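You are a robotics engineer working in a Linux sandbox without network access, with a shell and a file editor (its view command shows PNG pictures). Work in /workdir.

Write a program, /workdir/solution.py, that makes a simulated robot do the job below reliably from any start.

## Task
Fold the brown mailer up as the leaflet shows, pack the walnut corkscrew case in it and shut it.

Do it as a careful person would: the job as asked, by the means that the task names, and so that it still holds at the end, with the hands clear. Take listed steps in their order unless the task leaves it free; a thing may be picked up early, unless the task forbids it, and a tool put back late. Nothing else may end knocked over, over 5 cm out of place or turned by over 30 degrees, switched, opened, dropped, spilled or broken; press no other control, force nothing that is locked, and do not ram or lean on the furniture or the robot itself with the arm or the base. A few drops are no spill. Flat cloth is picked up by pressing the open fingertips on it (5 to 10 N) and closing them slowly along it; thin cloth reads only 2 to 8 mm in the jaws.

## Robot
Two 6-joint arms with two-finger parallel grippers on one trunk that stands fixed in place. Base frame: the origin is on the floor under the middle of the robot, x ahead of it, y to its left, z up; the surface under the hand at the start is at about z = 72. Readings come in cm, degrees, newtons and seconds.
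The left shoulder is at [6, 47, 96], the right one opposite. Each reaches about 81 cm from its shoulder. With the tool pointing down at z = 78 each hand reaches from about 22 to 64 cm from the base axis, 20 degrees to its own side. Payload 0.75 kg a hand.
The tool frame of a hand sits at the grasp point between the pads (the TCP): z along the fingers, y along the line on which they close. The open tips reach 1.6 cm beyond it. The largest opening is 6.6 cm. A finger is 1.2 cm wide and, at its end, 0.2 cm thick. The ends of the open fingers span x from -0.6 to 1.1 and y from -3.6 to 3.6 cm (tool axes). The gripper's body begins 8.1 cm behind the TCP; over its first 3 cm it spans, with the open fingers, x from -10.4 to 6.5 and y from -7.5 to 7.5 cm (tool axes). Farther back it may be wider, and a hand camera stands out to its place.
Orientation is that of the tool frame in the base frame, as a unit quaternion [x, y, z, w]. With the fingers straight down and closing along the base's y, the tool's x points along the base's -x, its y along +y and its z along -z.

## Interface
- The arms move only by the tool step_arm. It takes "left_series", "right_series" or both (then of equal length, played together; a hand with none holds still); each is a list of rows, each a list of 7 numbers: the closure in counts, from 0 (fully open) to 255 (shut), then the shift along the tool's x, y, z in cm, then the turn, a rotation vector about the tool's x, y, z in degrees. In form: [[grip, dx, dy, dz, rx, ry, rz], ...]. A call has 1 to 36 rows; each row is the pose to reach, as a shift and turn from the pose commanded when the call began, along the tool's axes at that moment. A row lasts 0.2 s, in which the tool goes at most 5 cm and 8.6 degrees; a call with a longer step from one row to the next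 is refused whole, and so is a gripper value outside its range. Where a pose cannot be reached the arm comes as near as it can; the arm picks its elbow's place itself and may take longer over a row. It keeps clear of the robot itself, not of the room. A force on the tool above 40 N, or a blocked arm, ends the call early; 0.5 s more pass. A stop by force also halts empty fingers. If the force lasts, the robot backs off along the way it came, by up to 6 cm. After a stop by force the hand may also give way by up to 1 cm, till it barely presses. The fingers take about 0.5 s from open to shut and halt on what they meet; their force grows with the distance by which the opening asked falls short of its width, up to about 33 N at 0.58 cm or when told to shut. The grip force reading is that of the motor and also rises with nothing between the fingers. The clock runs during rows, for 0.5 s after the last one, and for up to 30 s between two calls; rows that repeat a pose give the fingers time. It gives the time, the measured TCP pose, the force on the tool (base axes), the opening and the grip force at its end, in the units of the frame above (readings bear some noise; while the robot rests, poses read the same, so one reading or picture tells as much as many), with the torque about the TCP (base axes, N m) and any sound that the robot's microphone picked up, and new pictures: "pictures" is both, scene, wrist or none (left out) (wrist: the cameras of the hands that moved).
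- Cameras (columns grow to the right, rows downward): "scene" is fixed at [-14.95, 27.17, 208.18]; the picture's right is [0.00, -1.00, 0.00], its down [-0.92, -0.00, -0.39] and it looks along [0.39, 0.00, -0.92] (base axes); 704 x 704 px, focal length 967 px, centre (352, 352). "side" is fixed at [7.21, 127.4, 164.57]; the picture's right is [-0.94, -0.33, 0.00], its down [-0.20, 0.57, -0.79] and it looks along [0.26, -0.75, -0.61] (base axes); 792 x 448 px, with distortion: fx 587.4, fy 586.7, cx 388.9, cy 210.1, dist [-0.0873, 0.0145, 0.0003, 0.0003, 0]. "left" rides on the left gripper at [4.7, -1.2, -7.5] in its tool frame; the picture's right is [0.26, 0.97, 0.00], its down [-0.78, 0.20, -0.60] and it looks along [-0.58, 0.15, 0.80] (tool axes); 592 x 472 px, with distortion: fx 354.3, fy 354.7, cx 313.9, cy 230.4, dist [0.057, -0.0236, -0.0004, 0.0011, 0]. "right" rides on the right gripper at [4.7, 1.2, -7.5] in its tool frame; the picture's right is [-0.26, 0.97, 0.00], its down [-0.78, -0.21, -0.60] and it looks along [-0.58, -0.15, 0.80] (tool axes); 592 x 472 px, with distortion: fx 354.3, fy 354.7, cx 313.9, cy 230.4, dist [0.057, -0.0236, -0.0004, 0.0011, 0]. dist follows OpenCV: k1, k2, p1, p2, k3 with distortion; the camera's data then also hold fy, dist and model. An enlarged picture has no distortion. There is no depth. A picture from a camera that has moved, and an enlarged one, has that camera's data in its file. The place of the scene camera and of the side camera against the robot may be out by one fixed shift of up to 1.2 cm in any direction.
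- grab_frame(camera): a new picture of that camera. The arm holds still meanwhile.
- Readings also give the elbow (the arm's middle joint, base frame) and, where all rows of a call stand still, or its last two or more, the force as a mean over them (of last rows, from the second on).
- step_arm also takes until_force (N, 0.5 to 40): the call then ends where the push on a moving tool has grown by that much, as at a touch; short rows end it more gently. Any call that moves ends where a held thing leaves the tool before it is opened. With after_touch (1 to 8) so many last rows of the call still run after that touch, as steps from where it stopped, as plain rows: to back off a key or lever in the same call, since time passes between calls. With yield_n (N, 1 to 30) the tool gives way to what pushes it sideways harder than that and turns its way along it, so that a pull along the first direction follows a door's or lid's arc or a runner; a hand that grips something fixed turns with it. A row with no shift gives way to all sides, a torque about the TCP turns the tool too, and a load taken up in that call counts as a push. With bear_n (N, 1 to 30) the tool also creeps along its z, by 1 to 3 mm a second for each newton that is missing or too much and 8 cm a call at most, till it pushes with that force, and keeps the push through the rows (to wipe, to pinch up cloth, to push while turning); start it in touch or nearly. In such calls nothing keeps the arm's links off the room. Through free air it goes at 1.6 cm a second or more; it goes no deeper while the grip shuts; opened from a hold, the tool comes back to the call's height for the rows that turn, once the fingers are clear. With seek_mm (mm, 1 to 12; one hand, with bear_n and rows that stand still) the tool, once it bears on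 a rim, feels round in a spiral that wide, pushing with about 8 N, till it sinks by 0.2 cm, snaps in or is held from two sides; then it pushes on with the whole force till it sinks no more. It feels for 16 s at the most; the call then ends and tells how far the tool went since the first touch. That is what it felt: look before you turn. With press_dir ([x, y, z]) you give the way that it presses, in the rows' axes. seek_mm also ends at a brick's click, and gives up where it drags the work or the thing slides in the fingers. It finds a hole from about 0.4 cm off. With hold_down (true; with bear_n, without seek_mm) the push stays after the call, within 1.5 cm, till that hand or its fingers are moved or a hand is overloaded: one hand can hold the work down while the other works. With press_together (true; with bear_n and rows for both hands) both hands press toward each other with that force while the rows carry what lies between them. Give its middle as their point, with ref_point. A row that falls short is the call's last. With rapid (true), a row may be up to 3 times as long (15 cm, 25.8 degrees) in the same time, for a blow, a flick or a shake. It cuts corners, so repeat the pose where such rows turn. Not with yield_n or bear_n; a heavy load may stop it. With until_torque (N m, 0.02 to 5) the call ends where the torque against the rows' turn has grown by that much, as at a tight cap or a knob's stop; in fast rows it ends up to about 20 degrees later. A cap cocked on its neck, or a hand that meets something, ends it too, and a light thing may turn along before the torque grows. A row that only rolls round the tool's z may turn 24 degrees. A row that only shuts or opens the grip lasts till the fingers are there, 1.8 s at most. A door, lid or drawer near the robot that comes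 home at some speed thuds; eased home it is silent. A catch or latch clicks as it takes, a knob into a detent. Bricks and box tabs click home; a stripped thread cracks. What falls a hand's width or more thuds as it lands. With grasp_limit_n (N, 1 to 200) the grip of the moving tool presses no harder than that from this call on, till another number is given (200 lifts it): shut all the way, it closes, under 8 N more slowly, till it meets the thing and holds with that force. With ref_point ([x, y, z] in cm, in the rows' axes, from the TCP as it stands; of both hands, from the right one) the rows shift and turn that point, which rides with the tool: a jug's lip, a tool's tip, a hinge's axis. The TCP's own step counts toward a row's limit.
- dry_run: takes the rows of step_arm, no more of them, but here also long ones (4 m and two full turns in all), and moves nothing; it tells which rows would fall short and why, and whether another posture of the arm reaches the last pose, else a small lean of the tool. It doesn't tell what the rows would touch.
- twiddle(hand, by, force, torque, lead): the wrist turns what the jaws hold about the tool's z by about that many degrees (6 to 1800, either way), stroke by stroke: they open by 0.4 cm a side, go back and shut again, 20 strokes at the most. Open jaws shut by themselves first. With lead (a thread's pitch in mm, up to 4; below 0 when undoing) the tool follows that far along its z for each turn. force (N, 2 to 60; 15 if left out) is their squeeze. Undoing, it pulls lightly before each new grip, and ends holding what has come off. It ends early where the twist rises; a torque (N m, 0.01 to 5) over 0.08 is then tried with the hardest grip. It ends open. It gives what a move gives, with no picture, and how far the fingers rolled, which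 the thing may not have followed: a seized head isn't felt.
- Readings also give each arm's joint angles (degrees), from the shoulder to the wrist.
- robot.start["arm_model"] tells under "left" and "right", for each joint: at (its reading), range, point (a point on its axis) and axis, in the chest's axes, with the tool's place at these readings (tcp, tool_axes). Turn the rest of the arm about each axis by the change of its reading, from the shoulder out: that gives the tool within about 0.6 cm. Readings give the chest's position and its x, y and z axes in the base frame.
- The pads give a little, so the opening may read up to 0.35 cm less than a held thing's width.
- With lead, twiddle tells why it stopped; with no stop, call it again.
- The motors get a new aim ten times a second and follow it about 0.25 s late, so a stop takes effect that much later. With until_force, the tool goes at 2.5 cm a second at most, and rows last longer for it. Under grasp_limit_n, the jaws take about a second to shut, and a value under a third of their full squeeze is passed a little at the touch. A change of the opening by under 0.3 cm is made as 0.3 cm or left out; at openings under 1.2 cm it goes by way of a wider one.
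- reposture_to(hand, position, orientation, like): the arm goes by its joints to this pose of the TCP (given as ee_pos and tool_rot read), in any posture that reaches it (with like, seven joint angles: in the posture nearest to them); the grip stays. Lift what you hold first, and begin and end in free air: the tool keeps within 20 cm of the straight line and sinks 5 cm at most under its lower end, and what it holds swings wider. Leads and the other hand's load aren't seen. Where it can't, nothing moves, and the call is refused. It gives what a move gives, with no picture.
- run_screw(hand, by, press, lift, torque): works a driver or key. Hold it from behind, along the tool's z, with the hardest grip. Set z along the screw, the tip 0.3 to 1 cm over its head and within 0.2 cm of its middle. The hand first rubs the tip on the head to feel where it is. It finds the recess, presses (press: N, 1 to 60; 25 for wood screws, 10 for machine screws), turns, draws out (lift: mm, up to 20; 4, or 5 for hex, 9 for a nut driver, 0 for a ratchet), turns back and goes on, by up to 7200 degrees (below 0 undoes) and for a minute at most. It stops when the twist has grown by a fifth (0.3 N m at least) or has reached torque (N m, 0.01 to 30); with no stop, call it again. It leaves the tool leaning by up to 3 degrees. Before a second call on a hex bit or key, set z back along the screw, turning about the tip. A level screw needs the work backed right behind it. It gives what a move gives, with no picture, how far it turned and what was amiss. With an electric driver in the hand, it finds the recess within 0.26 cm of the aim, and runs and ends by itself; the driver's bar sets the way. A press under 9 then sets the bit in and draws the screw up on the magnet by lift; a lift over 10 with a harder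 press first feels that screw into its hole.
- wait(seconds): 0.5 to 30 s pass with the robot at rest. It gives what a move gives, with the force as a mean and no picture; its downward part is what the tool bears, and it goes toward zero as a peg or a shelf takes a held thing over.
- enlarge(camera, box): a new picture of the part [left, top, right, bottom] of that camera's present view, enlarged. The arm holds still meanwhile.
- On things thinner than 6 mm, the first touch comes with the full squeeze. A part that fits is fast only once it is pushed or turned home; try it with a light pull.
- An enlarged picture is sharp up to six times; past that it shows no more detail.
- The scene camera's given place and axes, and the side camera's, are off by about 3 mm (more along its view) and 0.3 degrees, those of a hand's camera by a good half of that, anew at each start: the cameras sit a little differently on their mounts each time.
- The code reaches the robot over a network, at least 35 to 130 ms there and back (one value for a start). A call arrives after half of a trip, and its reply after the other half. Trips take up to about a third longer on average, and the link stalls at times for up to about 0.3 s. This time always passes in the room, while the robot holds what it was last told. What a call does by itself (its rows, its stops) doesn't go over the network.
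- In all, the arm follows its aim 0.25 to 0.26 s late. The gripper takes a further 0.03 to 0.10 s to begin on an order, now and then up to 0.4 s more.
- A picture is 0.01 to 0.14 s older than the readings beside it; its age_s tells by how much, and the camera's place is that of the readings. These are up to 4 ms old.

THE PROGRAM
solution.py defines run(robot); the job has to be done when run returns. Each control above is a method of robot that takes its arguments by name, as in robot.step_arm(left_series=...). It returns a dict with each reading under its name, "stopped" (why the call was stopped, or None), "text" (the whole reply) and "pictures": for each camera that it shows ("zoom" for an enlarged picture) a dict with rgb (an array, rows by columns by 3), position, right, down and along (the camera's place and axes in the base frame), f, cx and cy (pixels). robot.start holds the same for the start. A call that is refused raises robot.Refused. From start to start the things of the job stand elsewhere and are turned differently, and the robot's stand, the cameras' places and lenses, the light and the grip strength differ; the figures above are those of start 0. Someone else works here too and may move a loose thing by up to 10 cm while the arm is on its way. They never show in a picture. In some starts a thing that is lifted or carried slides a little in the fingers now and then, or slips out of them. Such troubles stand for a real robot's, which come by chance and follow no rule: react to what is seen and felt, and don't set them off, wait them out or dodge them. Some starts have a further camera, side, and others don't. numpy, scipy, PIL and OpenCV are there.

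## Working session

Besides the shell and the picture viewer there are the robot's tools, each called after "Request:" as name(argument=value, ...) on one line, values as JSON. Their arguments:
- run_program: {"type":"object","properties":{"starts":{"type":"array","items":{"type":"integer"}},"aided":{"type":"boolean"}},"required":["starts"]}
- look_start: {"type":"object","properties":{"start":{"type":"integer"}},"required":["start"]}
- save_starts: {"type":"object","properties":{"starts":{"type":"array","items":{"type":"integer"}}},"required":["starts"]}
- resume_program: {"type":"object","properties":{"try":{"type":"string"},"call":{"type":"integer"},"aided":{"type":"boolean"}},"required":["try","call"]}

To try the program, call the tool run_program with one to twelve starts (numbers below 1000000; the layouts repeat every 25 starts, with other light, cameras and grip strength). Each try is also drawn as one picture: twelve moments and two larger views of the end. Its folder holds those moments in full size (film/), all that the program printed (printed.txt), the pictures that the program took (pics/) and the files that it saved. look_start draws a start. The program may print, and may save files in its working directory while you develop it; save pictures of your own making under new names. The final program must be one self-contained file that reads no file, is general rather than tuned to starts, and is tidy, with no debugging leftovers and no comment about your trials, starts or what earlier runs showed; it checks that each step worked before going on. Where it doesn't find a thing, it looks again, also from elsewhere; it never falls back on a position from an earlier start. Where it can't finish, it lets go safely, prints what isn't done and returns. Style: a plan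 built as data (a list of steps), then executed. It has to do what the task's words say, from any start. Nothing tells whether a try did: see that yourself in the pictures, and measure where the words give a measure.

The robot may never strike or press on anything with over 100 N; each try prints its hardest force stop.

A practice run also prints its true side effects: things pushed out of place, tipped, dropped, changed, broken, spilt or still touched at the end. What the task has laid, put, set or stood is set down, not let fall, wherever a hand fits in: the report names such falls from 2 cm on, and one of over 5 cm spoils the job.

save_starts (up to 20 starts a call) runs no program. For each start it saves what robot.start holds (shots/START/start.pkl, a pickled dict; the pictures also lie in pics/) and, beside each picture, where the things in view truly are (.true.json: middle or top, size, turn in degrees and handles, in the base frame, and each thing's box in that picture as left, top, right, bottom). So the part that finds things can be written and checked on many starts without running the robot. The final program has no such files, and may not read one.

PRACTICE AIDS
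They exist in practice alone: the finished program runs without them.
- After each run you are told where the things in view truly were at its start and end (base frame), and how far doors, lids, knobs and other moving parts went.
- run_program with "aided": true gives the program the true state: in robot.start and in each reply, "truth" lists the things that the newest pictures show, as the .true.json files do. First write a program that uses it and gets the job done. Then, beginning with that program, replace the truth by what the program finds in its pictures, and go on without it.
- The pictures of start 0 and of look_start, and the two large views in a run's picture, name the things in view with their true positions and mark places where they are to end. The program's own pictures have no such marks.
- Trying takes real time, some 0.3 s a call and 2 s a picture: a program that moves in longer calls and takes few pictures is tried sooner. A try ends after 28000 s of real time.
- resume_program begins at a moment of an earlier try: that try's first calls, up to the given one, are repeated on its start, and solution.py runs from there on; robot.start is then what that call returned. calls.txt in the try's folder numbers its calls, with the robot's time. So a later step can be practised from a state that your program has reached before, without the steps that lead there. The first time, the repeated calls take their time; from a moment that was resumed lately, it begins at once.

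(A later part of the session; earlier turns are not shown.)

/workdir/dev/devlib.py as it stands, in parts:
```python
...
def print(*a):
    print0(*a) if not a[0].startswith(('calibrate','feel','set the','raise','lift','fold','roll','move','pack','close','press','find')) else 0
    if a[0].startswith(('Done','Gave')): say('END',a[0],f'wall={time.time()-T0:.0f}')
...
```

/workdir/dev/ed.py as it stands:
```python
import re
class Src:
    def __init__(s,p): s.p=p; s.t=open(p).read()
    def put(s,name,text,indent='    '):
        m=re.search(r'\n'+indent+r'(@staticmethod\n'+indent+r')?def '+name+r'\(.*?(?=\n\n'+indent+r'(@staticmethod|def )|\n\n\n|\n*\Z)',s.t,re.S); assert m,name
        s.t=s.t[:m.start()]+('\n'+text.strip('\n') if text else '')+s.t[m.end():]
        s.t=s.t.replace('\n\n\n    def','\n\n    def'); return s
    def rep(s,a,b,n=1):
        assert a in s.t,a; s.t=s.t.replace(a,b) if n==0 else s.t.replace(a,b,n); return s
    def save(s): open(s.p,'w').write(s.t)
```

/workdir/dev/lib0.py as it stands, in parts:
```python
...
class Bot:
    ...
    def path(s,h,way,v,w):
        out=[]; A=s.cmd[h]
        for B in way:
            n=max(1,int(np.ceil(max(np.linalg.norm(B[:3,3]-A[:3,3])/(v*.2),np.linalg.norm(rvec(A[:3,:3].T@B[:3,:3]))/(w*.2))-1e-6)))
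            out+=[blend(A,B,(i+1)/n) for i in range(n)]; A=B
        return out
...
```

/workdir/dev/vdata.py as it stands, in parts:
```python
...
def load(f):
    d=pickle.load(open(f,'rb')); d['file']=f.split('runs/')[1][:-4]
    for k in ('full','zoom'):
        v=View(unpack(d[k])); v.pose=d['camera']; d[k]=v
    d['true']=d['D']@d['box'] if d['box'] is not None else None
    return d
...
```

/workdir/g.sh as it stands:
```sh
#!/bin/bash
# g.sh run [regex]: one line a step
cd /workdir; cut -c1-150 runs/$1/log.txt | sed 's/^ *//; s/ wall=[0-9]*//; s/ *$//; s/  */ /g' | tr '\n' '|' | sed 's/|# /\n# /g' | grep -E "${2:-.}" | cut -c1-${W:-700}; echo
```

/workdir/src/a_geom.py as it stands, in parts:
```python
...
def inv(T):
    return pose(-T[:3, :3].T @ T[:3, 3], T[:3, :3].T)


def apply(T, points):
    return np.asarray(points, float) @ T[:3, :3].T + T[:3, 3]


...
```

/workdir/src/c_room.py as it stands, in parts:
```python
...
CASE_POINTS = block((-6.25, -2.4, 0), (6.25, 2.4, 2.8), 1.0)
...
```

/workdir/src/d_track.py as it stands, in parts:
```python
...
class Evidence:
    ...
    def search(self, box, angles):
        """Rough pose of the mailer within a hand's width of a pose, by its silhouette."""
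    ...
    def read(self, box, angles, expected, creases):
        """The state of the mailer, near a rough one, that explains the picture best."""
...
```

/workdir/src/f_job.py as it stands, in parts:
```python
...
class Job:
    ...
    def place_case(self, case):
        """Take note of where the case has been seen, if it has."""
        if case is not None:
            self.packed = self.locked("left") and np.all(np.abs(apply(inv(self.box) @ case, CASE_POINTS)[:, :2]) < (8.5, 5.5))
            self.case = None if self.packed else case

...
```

```bash
cd /workdir && W=1200 ./g.sh 083_start30 'pack|for the lid|packing' ; for r in runs/083_*; do echo $r; W=3000 ./g.sh ${r#runs/} 'pack the' | grep -o '=>.*'; done; cat src/d_track.py
```

```text
# pack the case t=996 call=482|band 23.5 [-0.15 -0.32]|took R(0.1 0.2 0.1) g4.8 F12 B=89 F=90 rbe=89 ri=96 @38.6,1.9 -88|above R(-0.0 -0.1 -0.1) g4.8 F15 B=89 F=90 rbe=89 ri=96 @38.6,1.9 -88|in R(-0.1 0.2 0.5) g4.7 F13 B=89 lid=1 rbe=89 ri=96 @38.7,1.9 -87|down R(-0.0 -0.0 0.2) g4.8 F15 B=88 lid=-5 rbe=89 ri=96 @38.7,1.8 -87|open R(0.0 0.1 0.3) g5.6 F1 B=88 lid=-8 rbe=89 ri=96 @38.4,1.8 -87|off B=89 lid=-2 rbe=89 ri=96 @38.5,1.7 -86|=> lid=-2 @39.0,1.8 -86 CASE!([38.9, 0.3, 73.7], 93.0, 0) case@39.6,-0.9 93
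# pack the case t=1029 call=502|band 23.375 [ 0.98 -0.04]|=> @28.7,2.4 -76 CASE!([26.3, 0.3, 73.7], 105.0, 0)
# set the mailer square for packing t=1054 call=516|TXT right hand out of reach, approached as far as the arm can: row 2 (row 2: the arm would meet the robot's body; short by 0.5 cm and 1.0 degree|FAIL <run_path>.Failed: a pose was out of reach|=> @28.9,2.3 -76 CASE!([26.6, 0.2, 73.7], 106.0, 0)
# set the mailer square for packing t=1079 call=531|gripped R(-0.5 0.5 0.7) g0.2 F24 B=90 F=90 rbe=89 ri=96 @28.9,2.4 -76|=> @38.2,3.3 -83
# set the mailer square for the lid t=1107 call=546|gripped R(-0.2 -0.2 -0.1) g0.2 F13 B=90 F=90 rbe=89 ri=96 @37.7,3.1 -83|=> @40.0,1.1 -91

runs/083_start30
=> lid=-2 @39.0,1.8 -86 CASE!([38.9, 0.3, 73.7], 93.0, 0) case@39.6,-0.9 93
=> @28.7,2.4 -76 CASE!([26.3, 0.3, 73.7], 105.0, 0)
runs/083_start34
=> lid=-1 @39.1,1.9 -88 li!97 packed
runs/083_start48
=> lid=0 @37.9,2.4 -87 packed
runs/083_start49
=> lid=-3 @38.6,1.5 -87 lw!8 packed
runs/083_start52
=> lid=-1 @38.3,2.2 -88 li!96 packed
runs/083_start61
=> lid=-1 @38.7,1.7 -86 lt!82 packed
runs/083_start67
=> lid=-0 @37.9,2.5 -85 li!96 packed
runs/083_start72
=> lid=-1 @38.9,1.8 -85 li!97 packed
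# ---------------------------------------------------------------- following the mailer as it is folded

NAMES = list(PANELS)
CREASES = NAMES[1:]      # each is named after the panel that it carries
FOLDS = {"front": (0, 110, 2.5), "back": (0, 105, 1.5), "lid": (-12, 93, 1.5), "tuck": (-8, 120, 3), "ear": (-52, 125, 3),
         "outer": (0, 92, 2), "top": (0, 104, 3), "inner": (0, 110, 3), "wing": (-8, 125, 3)}     # least, most, step of a search


def fold_range(crease):
    return FOLDS[crease.split()[-1]][:2]


def lineage(name):
    """The creases between a panel and the base."""
    return [] if name == "base" else [name] + lineage(PANELS[name][0])


def list_rims(step=0.55):
    """Points along both edges of each panel's rim: panel, crease that it lies on or 0, place, direction and outward."""
    hinges = [(k, NAMES.index(parent), np.array(point), np.array(axis), np.dot(outline, axis))
              for k, (parent, point, axis, outline) in enumerate(PANELS.values()) if parent]
    rims = []
    for k, panel in enumerate(PANELS.values()):
        corners = np.array(panel[3], float)
        turn = np.sign(cv2.contourArea(np.float32(corners), True))
        for a, b in zip(corners, np.roll(corners, -1, 0)):
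            n = round(np.linalg.norm(b - a) / step)
            for s in np.arange(0.5, n) / max(n, 1):
                p, t = a + s * (b - a), unit(b - a)
                crease = [child for child, parent, point, axis, span in hinges if k in (child, parent)
                          and abs((p - point) @ (axis[1], -axis[0])) < 0.15 and span.min() < p @ axis < span.max()]
                rims += [(k, sum(crease[:1]), *p, z, *t, 0, turn * t[1], -turn * t[0], np.sign(z - 0.1)) for z in (0, CARD)]
    rims = np.array(rims)
    return rims[:, 0].astype(int), rims[:, 1].astype(int), rims[:, 2:5], rims[:, 5:8], rims[:, 8:]


def panel_chart():
    """For each panel, a chart of the flat blank in millimetres that is set where the panel lies."""
    chart = np.zeros((len(PANELS), 400, 400), np.uint8)
    for layer, panel in zip(chart, PANELS.values()):
        cv2.fillPoly(layer, [np.int32(np.round(10 * (np.array(panel[3]) + (20, 12))))], 1)
        cv2.erode(layer, np.ones((3, 3), np.uint8), layer)
    return chart.astype(bool)


RIM_PANEL, RIM_CREASE, *RIM_LINES = list_rims()
CHART = panel_chart()
CARRIES = np.array([[crease in lineage(name) for crease in NAMES] for name in NAMES])
HINGES = np.array([[(*point, CARD / 2), (*axis, 0)] for _, point, axis, _ in PANELS.values()])
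FACES = [np.array([[(x, y, z) for x, y in panel[3]] for z in (0, CARD)]) for panel in PANELS.values()]
BAND = 2.5      # half the length of the red band round the case
CASE_EDGES = np.array([[(*(half[1] * out + s * along)[:2], z), along, out] for z in (0, CASE[2])
                       for turn, half in zip((0, 90, 180, 270), ((6.25, 2.4), (2.4, 6.25)) * 2)
                       for along, out in [rot_z(turn).T[:2]] for s in np.arange(0.4 - half[0], half[0] - 0.3, 0.5)])


def placed_panels(box, angles):
    poses = panel_poses(angles)
    return box @ np.array([poses[name] for name in NAMES])


def unhidden(poses, eye, points):
    """Which points no panel hides from the eye."""
    back = np.linalg.inv(poses)
    eyes = (back[:, :3, :3] @ eye + back[:, :3, 3])[:, :, None]
    local = back[:, :3, :3] @ points.T + back[:, :3, 3:]
    clear = np.ones(len(points), bool)
    for z in (0, CARD):
        share = (z - local[:, 2]) / (eyes[:, 2] - local[:, 2] + 1e-9)
        panel, k = np.nonzero((share > 5e-4) & (share < 0.4))
        hit = local[panel, :2, k] + share[panel, k, None] * (eyes[panel, :2, 0] - local[panel, :2, k])
        column, row = np.clip(10 * (hit + (20, 12)) + 0.5, 0, 399).astype(int).T
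        clear[k[CHART[panel, row, column]]] = False
    return clear


class Evidence:
    """What a picture tells of brown things on the table: where they lie and where edges run."""

    def __init__(self, view, near, table=None):
        self.view, self.scale = view, view.f[0] / np.linalg.norm(near - view.pose[:3, 3])     # pixels a centimetre
        self.table = tone_round(view, near) if table is None else table
        self.tone = view.warm - self.table
        brown = np.clip((self.tone - BROWN) / 0.1, -1, 1).astype(np.float32)
        self.small = cv2.resize(brown, None, fx=0.5, fy=0.5, interpolation=cv2.INTER_AREA)
        layers = np.log(view.light + 8), cv2.GaussianBlur(brown, (0, 0), 1)
        self.slopes = np.dstack([cv2.Sobel(a, cv2.CV_32F, dx, 1 - dx, scale=1 / 8) for a in layers for dx in (1, 0)])

    def lines(self, points, along, outward):
        """Pixels of points on edges, the edges' outward normals in the picture and their foreshortening."""
        uv, ahead, beside = self.view.project(np.stack([points, points + 0.01 * along, points + 0.01 * outward]))
        across = (ahead - uv)[:, ::-1] * [1, -1]
        length = np.linalg.norm(across, axis=1) + 1e-9
        across *= (np.where(((beside - uv) * across).sum(1) < 0, -1, 1) / length)[:, None]
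        return uv, across, self.view.inside(uv) * length * 100 / self.scale

    def support(self, uv, across, offsets):
        """How much the picture looks like an edge at offsets, in centimetres, from each point."""
        at = np.float32(uv[:, None] + self.scale * offsets[:, None] * across[:, None])
        slopes = cv2.remap(self.slopes, at, None, cv2.INTER_LINEAR).reshape(*at.shape[:2], 2, 2)
        shade, tone = np.einsum("nkcd,nd->cnk", slopes, across)
        return shade ** 2 / (shade ** 2 + 0.03 ** 2) + np.clip(-3 * tone, 0, 1.5)

    def follow(self, points, along, outward, weight, motions, spread, reach):
        """Change of a model's parameters that lays its edges on those of the picture."""
        uv, across, length = self.lines(points, along, outward)
        moved = self.view.project(points[:, None] + 0.01 * motions) - uv[:, None]
        slope = np.einsum("nkd,nd->nk", moved, across) * 100 / self.scale
        offsets = np.arange(-3 * reach, 3.01 * reach, max(reach / 5, 0.8 / self.scale))
        support, change = self.support(uv, across, offsets) ** 2, np.zeros(len(spread))
        for width in np.linspace(reach, reach / 2.5, 8):
            pull = support * np.exp(-0.5 * ((offsets - (slope @ change)[:, None]) / width) ** 2)
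            total = pull.sum(1) + 1e-9
            trust = weight * length * total / (total + 0.15 * 0.2 / np.ptp(offsets[:2])) / (0.25 + width) ** 2
            change = np.linalg.solve((slope.T * trust) @ slope + np.diag(spread ** -2.0), slope.T @ (trust * (pull @ offsets) / total))
        return change

    def cover(self, poses):
        """The mailer's silhouette at half the picture's size."""
        mask = np.zeros(self.small.shape, np.uint8)
        for T, faces in zip(poses, FACES):
            corners = self.view.project(apply(T, faces)).reshape(-1, 2)
            cv2.fillConvexPoly(mask, cv2.convexHull(np.int32(8 * corners - 4)), 1, shift=4)
        return mask

    def rims(self, poses, angles):
        """The edges in sight: their panels, places, directions, outward directions and weights."""
        R = poses[RIM_PANEL, :3, :3]
        points, along, outward = (np.einsum("nij,nj->ni", R, part) for part in RIM_LINES)
        points = points + poses[RIM_PANEL, :3, 3]
        weight = 0.55 * np.clip(np.abs([90] + [angles[name] for name in CREASES]) / 30 - 0.5, 0, 1)[RIM_CREASE]
        use = np.flatnonzero(weight)
        use = use[unhidden(poses, self.view.pose[:3, 3], points[use])]
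        return RIM_PANEL[use], points[use], along[use], outward[use], weight[use]

    def crowding(self, uv, across, length):
        """How many edges fall on the same line of the picture at each point."""
        a, b = cKDTree(uv).query_pairs(0.55 * self.scale, output_type="ndarray").T
        step, alike = (uv[b] - uv[a]) / self.scale, (across[a] * across[b]).sum(1) ** 8
        beside = np.abs((step * across[a]).sum(1))
        ahead = np.sqrt(np.maximum((step ** 2).sum(1) - beside ** 2, 0))
        shared = alike * np.exp(-0.5 * (beside / 0.14) ** 2) * np.maximum(1 - ahead / (0.275 * (length[a] + length[b]) + 1e-6), 0)
        return 1 + np.bincount(np.r_[a, b], np.tile(shared, 2), len(uv))

    def score(self, box, angles):
        """How well a state of the mailer explains the picture."""
        poses = placed_panels(box, angles)
        _, *lines, weight = self.rims(poses, angles)
        uv, across, length = self.lines(*lines)
        edges = self.support(uv, across, np.array([-0.09, 0, 0.09])).mean(1)
        area = 4 * cv2.sumElems(self.small * self.cover(poses))[0] / self.scale ** 2
        return (weight * length / self.crowding(uv, across, length)) @ (edges - 0.3) + area

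    def merit(self, box, angles, expected):
        return self.score(box, angles) - 4 * sum(min(abs(angles[name] - expected[name]) / 25, 1) for name in CREASES)

    def search(self, box, angles):
        """Rough pose of the mailer within a hand's width of a pose, by its silhouette."""
        def shifted(turn):
            B = box @ pose(R=rot_z(turn))
            mask = self.cover(placed_panels(B, angles))
            x, y, w, h = cv2.boundingRect(mask)
            shape = np.float32(np.pad(mask[y:y + h, x:x + w], 4))
            shape -= 0.5 * (cv2.dilate(shape, np.ones((9, 9))) - shape)
            match = cv2.matchTemplate(padded[y:y + h + 2 * far + 8, x:x + w + 2 * far + 8], shape, cv2.TM_CCORR)
            _, top, _, where = cv2.minMaxLoc(match)
            uv = self.view.project(B[:3, 3] + np.eye(3, 3, -1))
            shift = np.linalg.solve((uv[1:] - uv[0]).T, 2.0 * (np.array(where) - far))
            return 4 * top / self.scale ** 2 - 0.1 * abs(turn) - np.linalg.norm(shift), pose((*shift, 0)) @ B

        far = int(7 * self.scale)
        padded = np.pad(self.small, far + 4)
        return max(map(shifted, range(-45, 46, 3)), key=lambda found: found[0])[1]

    def refine(self, box, angles, creases, reaches):
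        """Fit the mailer's pose and some of its creases to the edges near them."""
        for reach in reaches:
            poses = placed_panels(box, angles)
            panels, points, *lines = self.rims(poses, angles)
            free = [NAMES.index(name) for name in creases]
            pivots, axes = np.einsum("kij,kcj->cki", poses[free, :3, :3], HINGES[free])
            folding = radians(1) * np.cross(axes, points[:, None] - pivots - poses[free, :3, 3]) * CARRIES[panels][:, free, None]
            change = self.follow(points, *lines, np.hstack([sliding(box, points), folding]), np.r_[1, 1, [3] * (1 + len(free))], reach)
            box = slid(box, change)
            angles = {**angles, **{name: np.clip(angles[name] + by, *fold_range(name)) for name, by in zip(creases, change[3:])}}
        return box, angles

    def scan(self, box, angles, crease, expected):
        """The two angles of a crease that explain the picture best."""
        tries = np.arange(*fold_range(crease), FOLDS[crease.split()[-1]][2])
        merits = np.array([self.merit(box, {**angles, crease: a}, expected) for a in tries])
        best = tries[merits.argmax()]
        return best, tries[np.argmax(merits - 1e6 * (np.abs(tries - best) < 8))]

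    def read(self, box, angles, expected, creases):
        """The state of the mailer, near a rough one, that explains the picture best."""
        def best(*states):
            return max(states, key=lambda state: self.merit(*state, expected))

        def polished(box, angles):
            return best((box, angles), self.refine(box, angles, creases, (0.25, 0.15)))

        box, _ = self.refine(box, angles, [], (0.8, 0.5, 0.3))
        state = best(polished(box, angles), self.refine(box, angles, creases, (0.8, 0.5, 0.3, 0.15)))
        for crease in creases:
            box, angles = state
            for a in self.scan(box, angles, crease, expected):
                tried = {**angles, crease: a}
                for child in creases:
                    if PANELS[child][0] == crease and abs(a - angles[crease]) > 3:
                        tried[child] = self.scan(box, tried, child, expected)[0]
                state = best(state, polished(box, tried))
        return state

    def shows_mailer(self, box, angles):
        """Whether the picture is brown where the mailer would be."""
        covered = self.small[self.cover(placed_panels(box, angles)) > 0]
        return np.count_nonzero(covered > 0) > 0.8 * len(covered)

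    def search_case(self):
        """Rough pose of the case, by its red band between two ends of wood."""
        scale = 2
        uv, corner = plan_view(self.view, TABLE + CASE[2], scale)
        tone = self.view.at(self.tone, uv) * self.view.inside(uv)
        red, brown = np.float32(tone > RED), np.float32(tone > BROWN)
        grid = np.stack(np.meshgrid(*[np.arange(-18, 19) / scale] * 2), -1)
        best = (-1, None)
        for yaw in range(0, 180, 5):
            x, y = np.abs(grid @ rot_z(yaw)[:2, :2]).transpose(2, 0, 1)
            band, top, ring = ((x < a) & (y < b) for a, b in ((BAND, 2.4), (6.25, 2.4), (8, 4.2)))
            band, ends, ring = (np.float32(part / part.sum()) for part in (band, top & ~band, ring & ~top))
            match = cv2.matchTemplate(red, 2 * band - ends - ring, cv2.TM_CCORR) + cv2.matchTemplate(brown, ends - ring, cv2.TM_CCORR)
            _, top, _, where = cv2.minMaxLoc(match)
            best = max(best, (top, flat(*(corner + (np.array(where) + 18) / scale), yaw)), key=lambda found: found[0])
        return best[1]

    def fit_case(self, case):
        """Lay the case's edges on those of the picture; gives how well they match, and the pose."""
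        for reach in (0.8, 0.5, 0.3, 0.2):
            points, along, outward = (CASE_EDGES @ case[:3, :3].T).transpose(1, 0, 2)
            points = points + case[:3, 3]
            weight = 0.5 * ((CASE_EDGES[:, 0, 2] > 0) | (((self.view.pose[:3, 3] - points) * outward).sum(1) > 0))
            case = slid(case, self.follow(points, along, outward, weight, sliding(case, points), np.array([2, 2, 10.0]), reach))
        uv, across, length = self.lines(points, along, outward)
        return (weight * length) @ self.support(uv, across, np.array([-0.1, 0, 0.1])).mean(1), case

    def shows_case(self, case, within):
        """Whether the red band lies where it would with the case at this pose."""
        spots = np.mgrid[-5:5.1:0.25, -5:5.1:0.25, CASE[2]:3].reshape(3, -1).T
        uv = self.view.project(apply(case, spots))
        red = spots[self.view.inside(uv) & (self.view.at(self.tone, uv) > RED), :2]
        return 11 < len(red) * 0.25 ** 2 < 40 and np.linalg.norm(red.mean(0) * (0.6, 1)) < within

    def find_case(self):
        """Pose of the case, or None where it is not in sight."""
        rough = self.search_case()
        _, case = max((self.fit_case(rough @ pose(R=rot_z(turn))) for turn in (0, 90)), key=lambda found: found[0])
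        return case if self.shows_case(case, 0.9) else None


def sliding(T, points):
    """How points of a thing on the table move with its x, its y and its turn."""
    spin = np.cross((0, 0, radians(1)), points - T[:3, 3])
    return np.stack(np.broadcast_arrays([1.0, 0, 0], [0, 1.0, 0], spin), 1)


def slid(T, change):
    return pose(T[:3, 3] + (*change[:2], 0), rot_z(change[2]) @ T[:3, :3])
```

```bash
cd /workdir && python3 - <<'E'
import sys; sys.path.insert(0,'dev')
from ed import Src
Src('src/f_job.py').rep("""np.all(np.abs(apply(inv(self.box) @ case, CASE_POINTS)[:, :2]) < (8.5, 5.5))""","""np.all(np.abs((inv(self.box) @ case)[:2, 3]) < (4, 3.8))""").save()
E
for r in $(ls runs | awk -F_ '$1>=74'); do [ -f runs/$r/log.txt ] && W=3000 ./g.sh $r 'close the lid|press the lid|tuck flap' | python3 -c "
import sys,re
for l in sys.stdin.read().split('\n'):
    if not l.strip(): continue
    parts=l.split('|'); out=[]
    for p in parts[1:]:
        tag=p.split()[0] if p.split() else ''
        if tag in('held','TXT','gripped','over','dwelt','back',''): 
            continue
        g=lambda k:(re.findall(r' '+k+r'[=!](-?\d+)',p) or ['-'])
        if 'tuck flap' in parts[0] and tag!='=>': continue
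        out.append(tag[:4]+' '+'!'.join(g('lid'))+'/'+'!'.join(g('tuck'))+(' '+re.findall(r'@\S+ (-\d+)',p)[0] if tag in('at','=>') and '@' in p else ''))
    print('$r'[:11].replace('_start',':'),parts[0][2:7],' | '.join(out))
"; done 2>/dev/null | cut -c1-220
```

```text
074:11 fold  => 6/49 -82
074:11 close at -/- -90 | push 26/110 | pinc 30/119 | ente 80/116 | pres 92/88 | off 92/88 | => 92/88 -89 | LEFT -/-
074:12 fold  => 4/52 -84
074:12 close at -/- -89 | push 27/114 | pinc 30/116 | ente 81/113 | pres 92/88 | off 92/88 | => 92/88 -89 | LEFT -/-
074:14 fold  => 7/50 -85
074:14 close at -/- -90 | push 28/106 | pinc 31/119 | ente 75/115 | pres 91/89 | off 91/88 | => 91/88 -89 | LEFT -/-
074:16 fold  => 4/51 -85
074:16 close at -/- -90 | push 20/115 | pinc 24/128 | ente 76/124 | pres 92/88 | off 91/88 | => 91/88 -90 | LEFT -/-
074:20 fold  => 6/48 -87
074:20 close at -/- -87 | push 30/107 | pinc 35/109 | ente 82/107 | pres 92/88 | off 92/88 | => 92/88 -87 | LEFT -/-
074:21 fold  => 5/51 -86
074:21 close at -/- -86 | push 26/106 | pinc 25/130 | ente 75/129 | pres 91/88 | off 91/88 | => 91/88 -88 | LEFT -/-
074:8 fold  => 4/51 -87
074:8 close at -/- -87 | push 23/110 | pinc 24/122 | ente 76/121 | pres 92/88 | off 92/88 | => 91/88 -87 | LEFT -/-
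077:26 fold  => 8/48 -88
077:26 close at 4/- -88 | push 27/112 | pinc 28/122 | ente 75/120 | pres 91/88 | off 92/88 | => 92/90 -87 | END -/-
077:28 fold  => 7/51 -85
077:28 close at 4/- -90 | push 18/118 | pinc 20/129 | ente 68/133 | pres 90/90 | off 91/88 | => 93/82 -92 | END -/-
077:38 fold  => 6/52 -88
077:38 close at 2/- -88 | push 23/112 | pinc 22/126 | ente 75/125 | pres 92/88 | off 91/88 | => 93/82 -88 | END -/-
077:42 fold  => 8/51 -83
077:42 close at -/- -91 | push 17/118 | pinc 22/131 | ente 70/132 | pres 91/88 | off 91/88 | => 92/90 -92 | END -/-
077:48 fold  => 5/52 -87
077:48 close at 2/- -86 | push 19/118 | pinc 17/132 | ente 68/133 | pres 91/88 | off 91/88 | => 26/61 -90
077:48 close at 91/88 -90 | push 91/89 | pinc 91/89 | ente 92/88 | pres 92/88 | off 91/88 | => -/58 -91
077:48 close at 91/88 -90 | push 91/88 | pinc 91/88 | ente 92/88 | pres 92/88 | off 91/88 | => -/61 -91
077:48 close at 91/88 -91 | push 91/88 | pinc 91/88 | ente 92/88 | pres 92/88 | off 91/88 | => -/- -92 | FAIL -/- | END -/-
083:30 fold  => 7/50!57 -87
083:30 close at 5/- -87 | push 24/117 | pinc 19/130 | ente 66/135 | pres 66/103 | off 40/74 | => 42/76 -91
083:30 close at 40/- -90 | push 51/120 | pinc 56/121 | ente 77/124 | pres 92/88 | off 91/88 | => 93/90 -90 | END -/-
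083:34 fold  => 6/52 -86
083:34 close at 3/- -90 | push 20/112 | pinc 21/126 | ente 74/124 | pres 91/88 | off 91/88 | => 93/82 -90 | END -/-
083:48 fold  => 5/51 -92
083:48 close at 1/- -92 | push 12/122 | pinc 11/139 | ente 76/144 | pres 82/96 | off 50/83 | => 53!88/82!85 -97
083:48 close at 51/85 -95 | push 47/136 | pinc 57/133 | ente 73/122 | pres 89/91 | off 89/91 | => 89/84 -95 | END -/-
083:49 fold  => 7/49 -85
083:49 close at -/- -89 | push 26/116 | pinc 28/129 | ente 79/127 | pres 92/88 | off 91/88 | => 93/90 -90 | END -/-
083:52 fold  => 6/52 -91
083:52 close at 3/- -90 | push 24/116 | pinc 24/129 | ente 75/129 | pres 92/88 | off 91/88 | => 93/82!91 -91 | END -/-
083:61 fold  => 8/47 -86
083:61 close at -/- -86 | push 31/111 | pinc 30/118 | ente 74/114 | pres 91/88 | off 91/88 | => 92!20/91!109 -86 | END -/-
083:67 fold  => 7/50 -89
083:67 close at -/- -91 | push 25/116 | pinc 25/131 | ente 75/129 | pres 91/88 | off 91/88 | => 93/82 -92 | END -/-
083:72 fold  => 7!3/51!76 -87
083:72 close at 4/- -87 | push 27/115 | pinc 21/127 | ente 70/132 | pres 91/89 | off 91/88 | => 93/90 -89 | END -/-
```

```bash
cd /workdir && ls runs/083_start48 runs/083_start48/film; W=3000 ./g.sh 083_start48 'for the lid|wing|tuck flap|close the lid|press the lid'; tail -30 runs/083_start48/calls.txt | tr '\n' ' '
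```

```text
runs/083_start48:
calls.txt
film
film.png
log.txt
look003.pkl
look017.pkl
look019.pkl
look033.pkl
look035.pkl
look045.pkl
look059.pkl
look069.pkl
look077.pkl
look079.pkl
look087.pkl
look089.pkl
look111.pkl
look122.pkl
look145.pkl
look165.pkl
look180.pkl
look199.pkl
look218.pkl
look237.pkl
look256.pkl
look271.pkl
look289.pkl
look312.pkl
look335.pkl
look358.pkl
look373.pkl
look398.pkl
look418.pkl
look433.pkl
look452.pkl
look471.pkl
look490.pkl
look510.pkl
look524.pkl
look546.pkl
look560.pkl
look583.pkl
pics
printed.txt
s112.pkl
s123.pkl
s146.pkl
s166.pkl
s181.pkl
s20.pkl
s200.pkl
s219.pkl
s238.pkl
s257.pkl
s272.pkl
s290.pkl
s313.pkl
s336.pkl
s359.pkl
s36.pkl
s374.pkl
s399.pkl
s4.pkl
s419.pkl
s434.pkl
s453.pkl
s46.pkl
s472.pkl
s491.pkl
s511.pkl
s525.pkl
s547.pkl
s561.pkl
s60.pkl
s70.pkl
s80.pkl
s90.pkl
solution.py
wrist038.pkl
wrist048.pkl
wrist401.pkl

runs/083_start48/film:
00_0s.png
01_51s.png
02_104s.png
03_195s.png
04_346s.png
05_450s.png
06_618s.png
07_780s.png
08_932s.png
09_1070s.png
10_1162s.png
11_1266s.png
# set the mailer square for the lid t=876 call=419|gripped R(0.2 0.3 0.0) g0.2 F12 B=89 F=89 lid=-1 rbe=89 rfe=89 ri=97 ro=89 @38.4,1.9 -86 t1|=> @40.6,1.1 -91
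# fold the right wing t=902 call=434|gripped L(-0.0 -0.1 0.2) g0.2 F16 B=89 F=89 lid=-1 rbe=89 @40.8,0.7 -91|over R(0.2 0.4 0.0) g0.0 F16 H(-0.0 -0.4 0.2)F13 B=90 F=89 lid=-0 rbe=89 ri=97 ro=89 rw=171 @40.5,0.9 -93|off H(-0.0 -0.3 0.2)F14 B=90 lid=-1 rbe=89 ri=97 ro=89 rw=97 @40.5,0.9 -93|=> rw=96 @40.2,1.3 -93
# fold the left wing t=942 call=453|gripped R(0.1 -0.1 -0.1) g0.2 F11 B=90 F=89 lid=-1 rbe=89 ri=97 ro=89 @40.5,0.8 -93|over L(-0.8 0.9 0.3) g0.0 F14 H(0.4 -0.1 -0.1)F13 B=90 F=90 lw=152 lid=-0 rbe=89 @40.9,0.7 -96|off H(0.4 0.1 -0.1)F20 B=90 lw=86 lid=-2 rbe=89 ri=97 ro=89 @40.9,0.7 -96|=> lw=85 @40.7,1.2 -96
# fold the left wing t=984 call=472|gripped R(0.1 -0.2 0.1) g0.2 F21 B=90 F=90 lid=-0 rbe=89 ri=97 ro=90 @40.9,0.7 -95|over L(0.1 0.4 0.4) g0.0 F14 H(0.1 -0.7 0.0)F15 B=90 F=90 lw=172 lid=2 rbe=89 tuck=-3 @40.9,0.7 -95|off H(0.0 -0.4 0.0)F18 B=90 lw=99 lid=1 rbe=89 ri=97 ro=90 @40.9,0.7 -95|=> lw=98 @40.7,1.2 -96
# fold the tuck flap t=1024 call=491|held L(-0.3 0.0 -0.2) g6.6 F20 B=90 F=90 lid=0 ri=97 @40.9,0.7 -95|gripped R(0.1 0.4 -0.1) g0.2 F13 H(-0.3 0.0 -0.2)F19 B=90 F=90 lid=-2 rbe=89 tuck=2 @40.9,0.7 -95|over R(0.2 0.2 0.2) g0.2 F18 H(-0.5 0.1 -0.4)F17 lid=15 rbe=89 ri=97 ro=89 tuck=95 @41.5,0.5 -92|dwelt R(0.2 0.3 0.2) g0.3 F14 H(-0.5 0.2 -0.4)F17 lid=15 rbe=89 ri=97 ro=89 tuck=96 @41.6,0.5 -91|back R(0.1 0.3 -0.0) g0.2 F3 H(-0.5 0.2 -0.4)F15 B=91 F=90 ri=97 tuck=54 @41.6,0.5 -91|off H(-0.5 0.2 -0.4)F17 B=91 F=90 lid=1 ro=90 tuck=54 @41.6,0.5 -91|=> lid=5 tuck=51 @41.4,0.9 -92
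# set the mailer square for the lid t=1081 call=511|=> @40.3,1.3 -92
# close the lid t=1114 call=525|held L(-0.2 0.0 -0.2) g6.6 F19 B=90 F=90 lid=1 ri=97 @40.5,0.8 -92|at R(-0.1 -0.2 -0.2) g4.6 F5 H(-0.2 0.0 -0.2)F19 B=90 F=90 lid=1 ri=97 @40.5,0.8 -92|pushed R(0.7 0.8 -0.5) g3.8 F8 H(-0.3 0.0 -0.2)F17 B=91 F=90 lid=12 ri=97 tuck=122 @40.5,0.8 -92|pinched R(1.6 1.0 -0.9) g3.2 F20 H(-0.2 -0.0 -0.2)F22 B=92 F=90 lid=11 ri=97 tuck=139 @39.7,0.5 -96|entered R(1.1 1.0 -0.4) g2.8 F7 H(-0.2 -0.0 -0.2)F19 B=92 F=90 lid=76 ri=97 tuck=144 @39.7,0.5 -96|pressed R(1.1 1.1 0.4) g4.9 F27 H(-0.3 -0.0 -0.2)F17 F=89 lid=82 ri=97 tuck=96 @39.7,0.5 -96|off H(-0.3 0.1 -0.2)F19 B=91 F=90 lid=50 tuck=83 @39.7,0.6 -97|=> lid=53 tuck=82 @39.4,1.0 -97 (scene: lid=88 tuck=85)
# set the mailer square for the lid t=1175 call=547|=> @39.7,1.1 -95
# close the lid t=1207 call=561|held L(-0.2 -0.1 -0.2) g6.6 F19 B=91 F=90 lid=50 ri=97 @40.1,0.6 -95|at R(0.2 -0.0 -0.1) g4.6 F6 H(-0.2 -0.0 -0.2)F18 B=91 F=90 lid=51 tuck=85 @40.1,0.6 -95|pushed R(0.8 2.0 -0.2) g3.9 F13 H(-0.4 -0.1 -0.2)F16 B=89 F=90 lid=47 ri=97 tuck=136 @40.1,0.6 -95|TXT stopped in row 8 (right hand): the held thing left the tool; the commanded pose is now the measured one|pinched R(0.6 0.9 -0.6) g3.0 F3 H(-0.4 -0.1 -0.2)F19 B=91 F=90 lid=57 ri=97 tuck=133 @40.0,0.6 -95|entered R(-0.1 0.5 0.7) g2.9 F3 H(-0.4 -0.1 -0.2)F17 B=90 F=90 lid=73 tuck=122 @40.1,0.6 -95|pressed R(0.3 0.1 -0.1) g5.0 F6 H(-0.4 -0.1 -0.2)F19 F=89 lid=89 ri=97 tuck=91 @40.1,0.6 -95|off H(-0.4 -0.1 -0.2)F18 B=91 F=89 lid=89 tuck=91 @40.1,0.5 -95|=> lid=89 tuck=84 @39.6,1.0 -95|END Done: the case is in the mailer and the mailer is shut.|

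554 1199.3 s step_arm 555 1199.3 s grab_frame 556 1199.5 s enlarge 557 1202.7 s step_arm 558 1202.7 s grab_frame 559 1202.8 s enlarge 560 1206.2 s step_arm 561 1207.3 s wait 562 1211.7 s step_arm 563 1213.2 s step_arm 564 1214.8 s step_arm 565 1218.3 s step_arm 566 1219.3 s step_arm 567 1222.1 s step_arm 568 1225.0 s step_arm 569 1225.8 s step_arm 570 1228.2 s step_arm 571 1231.2 s step_arm 572 1241.7 s wait 573 1244.9 s step_arm 574 1246.6 s step_arm 575 1249.2 s step_arm 576 1251.2 s step_arm 577 1255.5 s step_arm 578 1255.6 s grab_frame 579 1255.8 s enlarge 580 1262.2 s step_arm 581 1262.3 s grab_frame 582 1262.3 s enlarge 583 1266.4 s step_arm 
```

View /workdir/runs/083_start48/film.png

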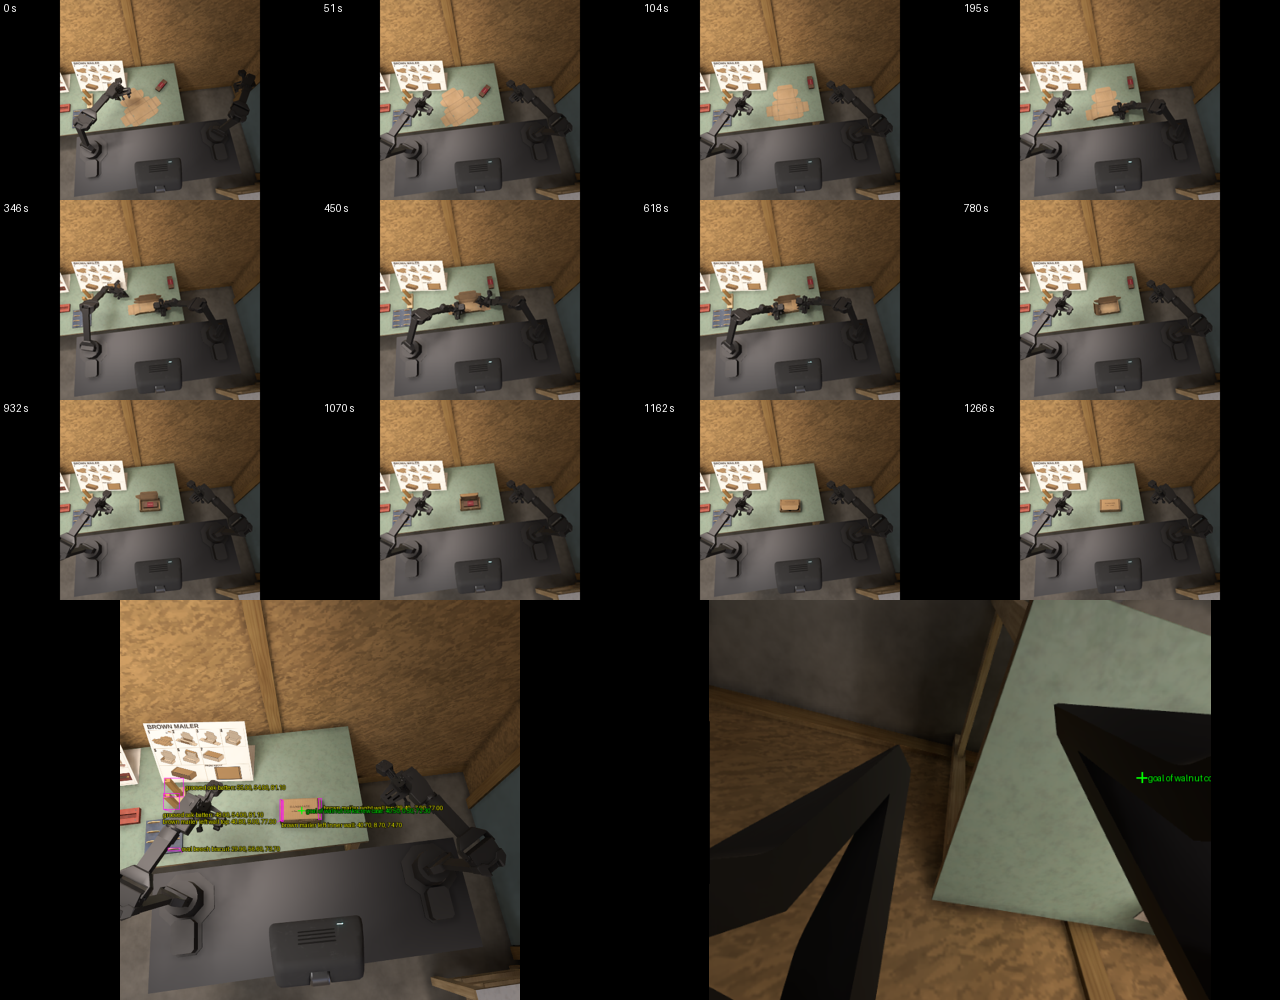

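```bash
cd /workdir && for r in $(ls runs | awk -F_ '$1>=74'); do [ -f runs/$r/log.txt ] && W=3000 ./g.sh $r 'close the lid' | head -1| python3 -c "
import sys,re
for l in sys.stdin.read().split('\n'):
    if not l.strip(): continue
    parts=l.split('|'); out=[]
    for p in parts[1:]:
        tag=p.split()[0] if p.split() else ''
        if tag not in('at','pushed','pinched','entered','pressed'): continue
        g=lambda k:(re.findall(r' '+k+r'[=!](-?\d+)',p) or ['-'])
        out.append(re.search(r'R\(.*?\) g\S+ F\d+',p).group(0)[1:]+' '+'!'.join(g('lid'))+'/'+'!'.join(g('tuck')))
    print('$r'[:11].replace('_start',':'),' | '.join(out))
"; done 2>/dev/null | cut -c1-220; python3 - <<'E'
import pickle,glob,re,numpy as np
for r in sorted(glob.glob('/workdir/runs/08*')+glob.glob('/workdir/runs/077*')):
    L=[pickle.load(open(f,'rb')) for f in sorted(glob.glob(r+'/look*.pkl'))[-7:]]
    k=[i for i,l in enumerate(L) if l['step']=='close the lid']
    if not k or k[0]==0: continue
    l=L[k[0]-1]; B,a,_=l['after']; E=np.linalg.inv(l['D']@l['box'])@B
    print(r[-11:],'seen',[round(a[n]) for n in('back','lid','tuck')],'true',[round(l['angles'][n]) for n in('back','lid','tuck')],E[:2,3].round(2))
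E
```

```text
074:11 (-0.1 -0.2 -0.1) g4.6 F5 -/- | (0.1 0.2 -0.1) g3.9 F11 26/110 | (0.2 -0.2 -0.3) g2.9 F8 30/119 | (0.1 0.1 0.0) g2.9 F6 80/116 | (0.8 0.1 -0.2) g5.0 F21 92/88
074:12 (0.2 -0.0 -0.5) g4.6 F5 -/- | (0.1 0.2 -0.3) g3.8 F11 27/114 | (0.1 -0.3 -0.3) g2.9 F19 30/116 | (-0.0 0.0 -0.0) g2.9 F11 81/113 | (0.5 0.2 -0.2) g5.0 F21 92/88
074:14 (-0.4 -0.1 0.3) g4.6 F7 -/- | (0.2 0.1 -0.1) g3.9 F10 28/106 | (0.4 0.1 -0.1) g2.9 F10 31/119 | (0.2 0.3 0.7) g2.9 F6 75/115 | (0.7 0.0 -0.1) g5.0 F8 91/89
074:16 (-0.3 -0.1 0.2) g4.6 F5 -/- | (0.4 0.3 -0.4) g3.9 F9 20/115 | (0.5 0.5 -0.4) g3.0 F23 24/128 | (0.2 0.5 0.3) g3.0 F8 76/124 | (0.6 -0.1 -0.2) g5.0 F22 92/88
074:20 (-0.3 -0.0 0.2) g4.6 F5 -/- | (0.1 -0.1 -0.2) g3.8 F10 30/107 | (0.0 -0.5 -0.1) g3.0 F15 35/109 | (0.0 -0.1 -0.0) g2.9 F8 82/107 | (0.6 0.1 -0.2) g5.0 F15 92/88
074:21 (-0.3 -0.0 0.1) g4.6 F5 -/- | (-0.0 0.1 -0.1) g3.9 F9 26/106 | (0.7 0.3 -0.5) g2.9 F20 25/130 | (0.5 0.5 0.4) g2.8 F8 75/129 | (0.7 0.1 -0.2) g4.9 F16 91/88
074:8 (-0.2 -0.1 -0.1) g4.6 F8 -/- | (0.4 0.5 0.1) g3.9 F10 23/110 | (0.7 0.4 -0.3) g3.1 F22 24/122 | (0.5 0.4 0.3) g3.0 F8 76/121 | (1.0 0.1 -0.2) g5.0 F20 92/88
077:26 (-0.2 0.1 0.2) g4.6 F6 4/- | (0.1 0.2 -0.1) g3.9 F9 27/112 | (0.3 -0.0 -0.3) g3.0 F20 28/122 | (0.2 0.3 0.2) g3.0 F6 75/120 | (0.8 -0.1 -0.4) g5.0 F14 91/88
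077:28 (-0.3 -0.4 -0.2) g4.6 F5 4/- | (0.4 0.6 -0.4) g3.9 F10 18/118 | (0.7 0.6 0.1) g2.9 F13 20/129 | (-0.1 0.7 0.8) g2.9 F7 68/133 | (0.5 0.1 -0.1) g5.0 F8 90/90
077:38 (-0.2 -0.0 0.3) g4.6 F5 2/- | (0.0 0.2 -0.1) g3.9 F10 23/112 | (0.5 0.3 -0.3) g3.0 F21 22/126 | (0.4 0.3 -0.0) g3.0 F8 75/125 | (0.9 -0.1 -0.4) g4.9 F22 92/88
077:42 (0.0 0.0 -0.1) g4.6 F6 -/- | (0.4 0.5 -0.4) g3.9 F10 17/118 | (0.5 0.2 -0.3) g2.9 F6 22/131 | (-0.0 0.4 0.5) g3.0 F6 70/132 | (0.5 -0.2 -0.4) g5.1 F11 91/88
077:48 (-0.0 -0.1 -0.1) g4.6 F5 2/- | (0.3 0.2 -0.6) g3.9 F8 19/118 | (0.7 0.5 -0.3) g3.0 F3 17/132 | (0.0 0.7 0.8) g3.0 F6 68/133 | (0.4 -0.0 -0.4) g5.1 F8 91/88
083:30 (0.0 -0.1 -0.0) g4.6 F4 5/- | (0.3 0.3 -0.4) g3.9 F7 24/117 | (0.7 0.6 0.2) g3.1 F21 19/130 | (-0.1 0.6 1.1) g3.0 F10 66/135 | (-0.1 1.2 2.2) g5.0 F28 66/103
083:34 (-0.4 0.2 0.6) g4.6 F5 3/- | (0.1 0.4 0.2) g3.9 F9 20/112 | (0.4 0.4 -0.0) g2.9 F15 21/126 | (0.1 0.2 0.4) g2.9 F6 74/124 | (0.6 -0.0 -0.3) g5.0 F11 91/88
083:48 (-0.1 -0.2 -0.2) g4.6 F5 1/- | (0.7 0.8 -0.5) g3.8 F8 12/122 | (1.6 1.0 -0.9) g3.2 F20 11/139 | (1.1 1.0 -0.4) g2.8 F7 76/144 | (1.1 1.1 0.4) g4.9 F27 82/96
083:49 (-0.1 -0.2 -0.1) g4.6 F6 -/- | (0.2 0.1 -0.5) g3.8 F11 26/116 | (0.5 0.1 -0.7) g3.0 F23 28/129 | (0.5 0.5 -0.2) g3.0 F9 79/127 | (0.7 0.2 -0.2) g5.0 F21 92/88
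083:52 (0.1 -0.1 -0.1) g4.6 F7 3/- | (0.3 0.3 -0.2) g3.9 F10 24/116 | (0.6 0.3 -0.5) g3.1 F20 24/129 | (0.3 0.4 0.2) g3.0 F10 75/129 | (0.7 0.2 -0.3) g5.0 F21 92/88
083:61 (-0.0 -0.2 -0.3) g4.6 F5 -/- | (0.1 -0.1 -0.2) g3.9 F10 31/111 | (0.2 -0.1 -0.1) g3.1 F10 30/118 | (-0.0 0.2 0.6) g3.1 F6 74/114 | (0.4 -0.0 -0.3) g5.0 F10 91/88
083:67 (0.1 -0.0 0.1) g4.6 F7 -/- | (0.3 0.3 -0.2) g3.9 F10 25/116 | (0.8 0.3 -0.7) g3.0 F22 25/131 | (0.6 0.4 0.1) g2.9 F7 75/129 | (0.9 -0.0 -0.4) g5.0 F12 91/88
083:72 (-0.1 -0.1 -0.1) g4.6 F6 4/- | (0.2 0.2 -0.2) g3.9 F9 27/115 | (0.5 0.3 0.2) g2.9 F19 21/127 | (-0.1 0.5 1.0) g2.8 F5 70/132 | (0.5 -0.1 -0.2) g5.0 F9 91/89
077_start26 seen [88, 8, 48] true [0, -2, 51] [ 0.04 -0.04]
077_start28 seen [90, 6, 51] true [0, 8, 52] [-0.01  0.08]Traceback (most recent call last):
  File "<stdin>", line 7, in <module>
KeyError: 'back'
```

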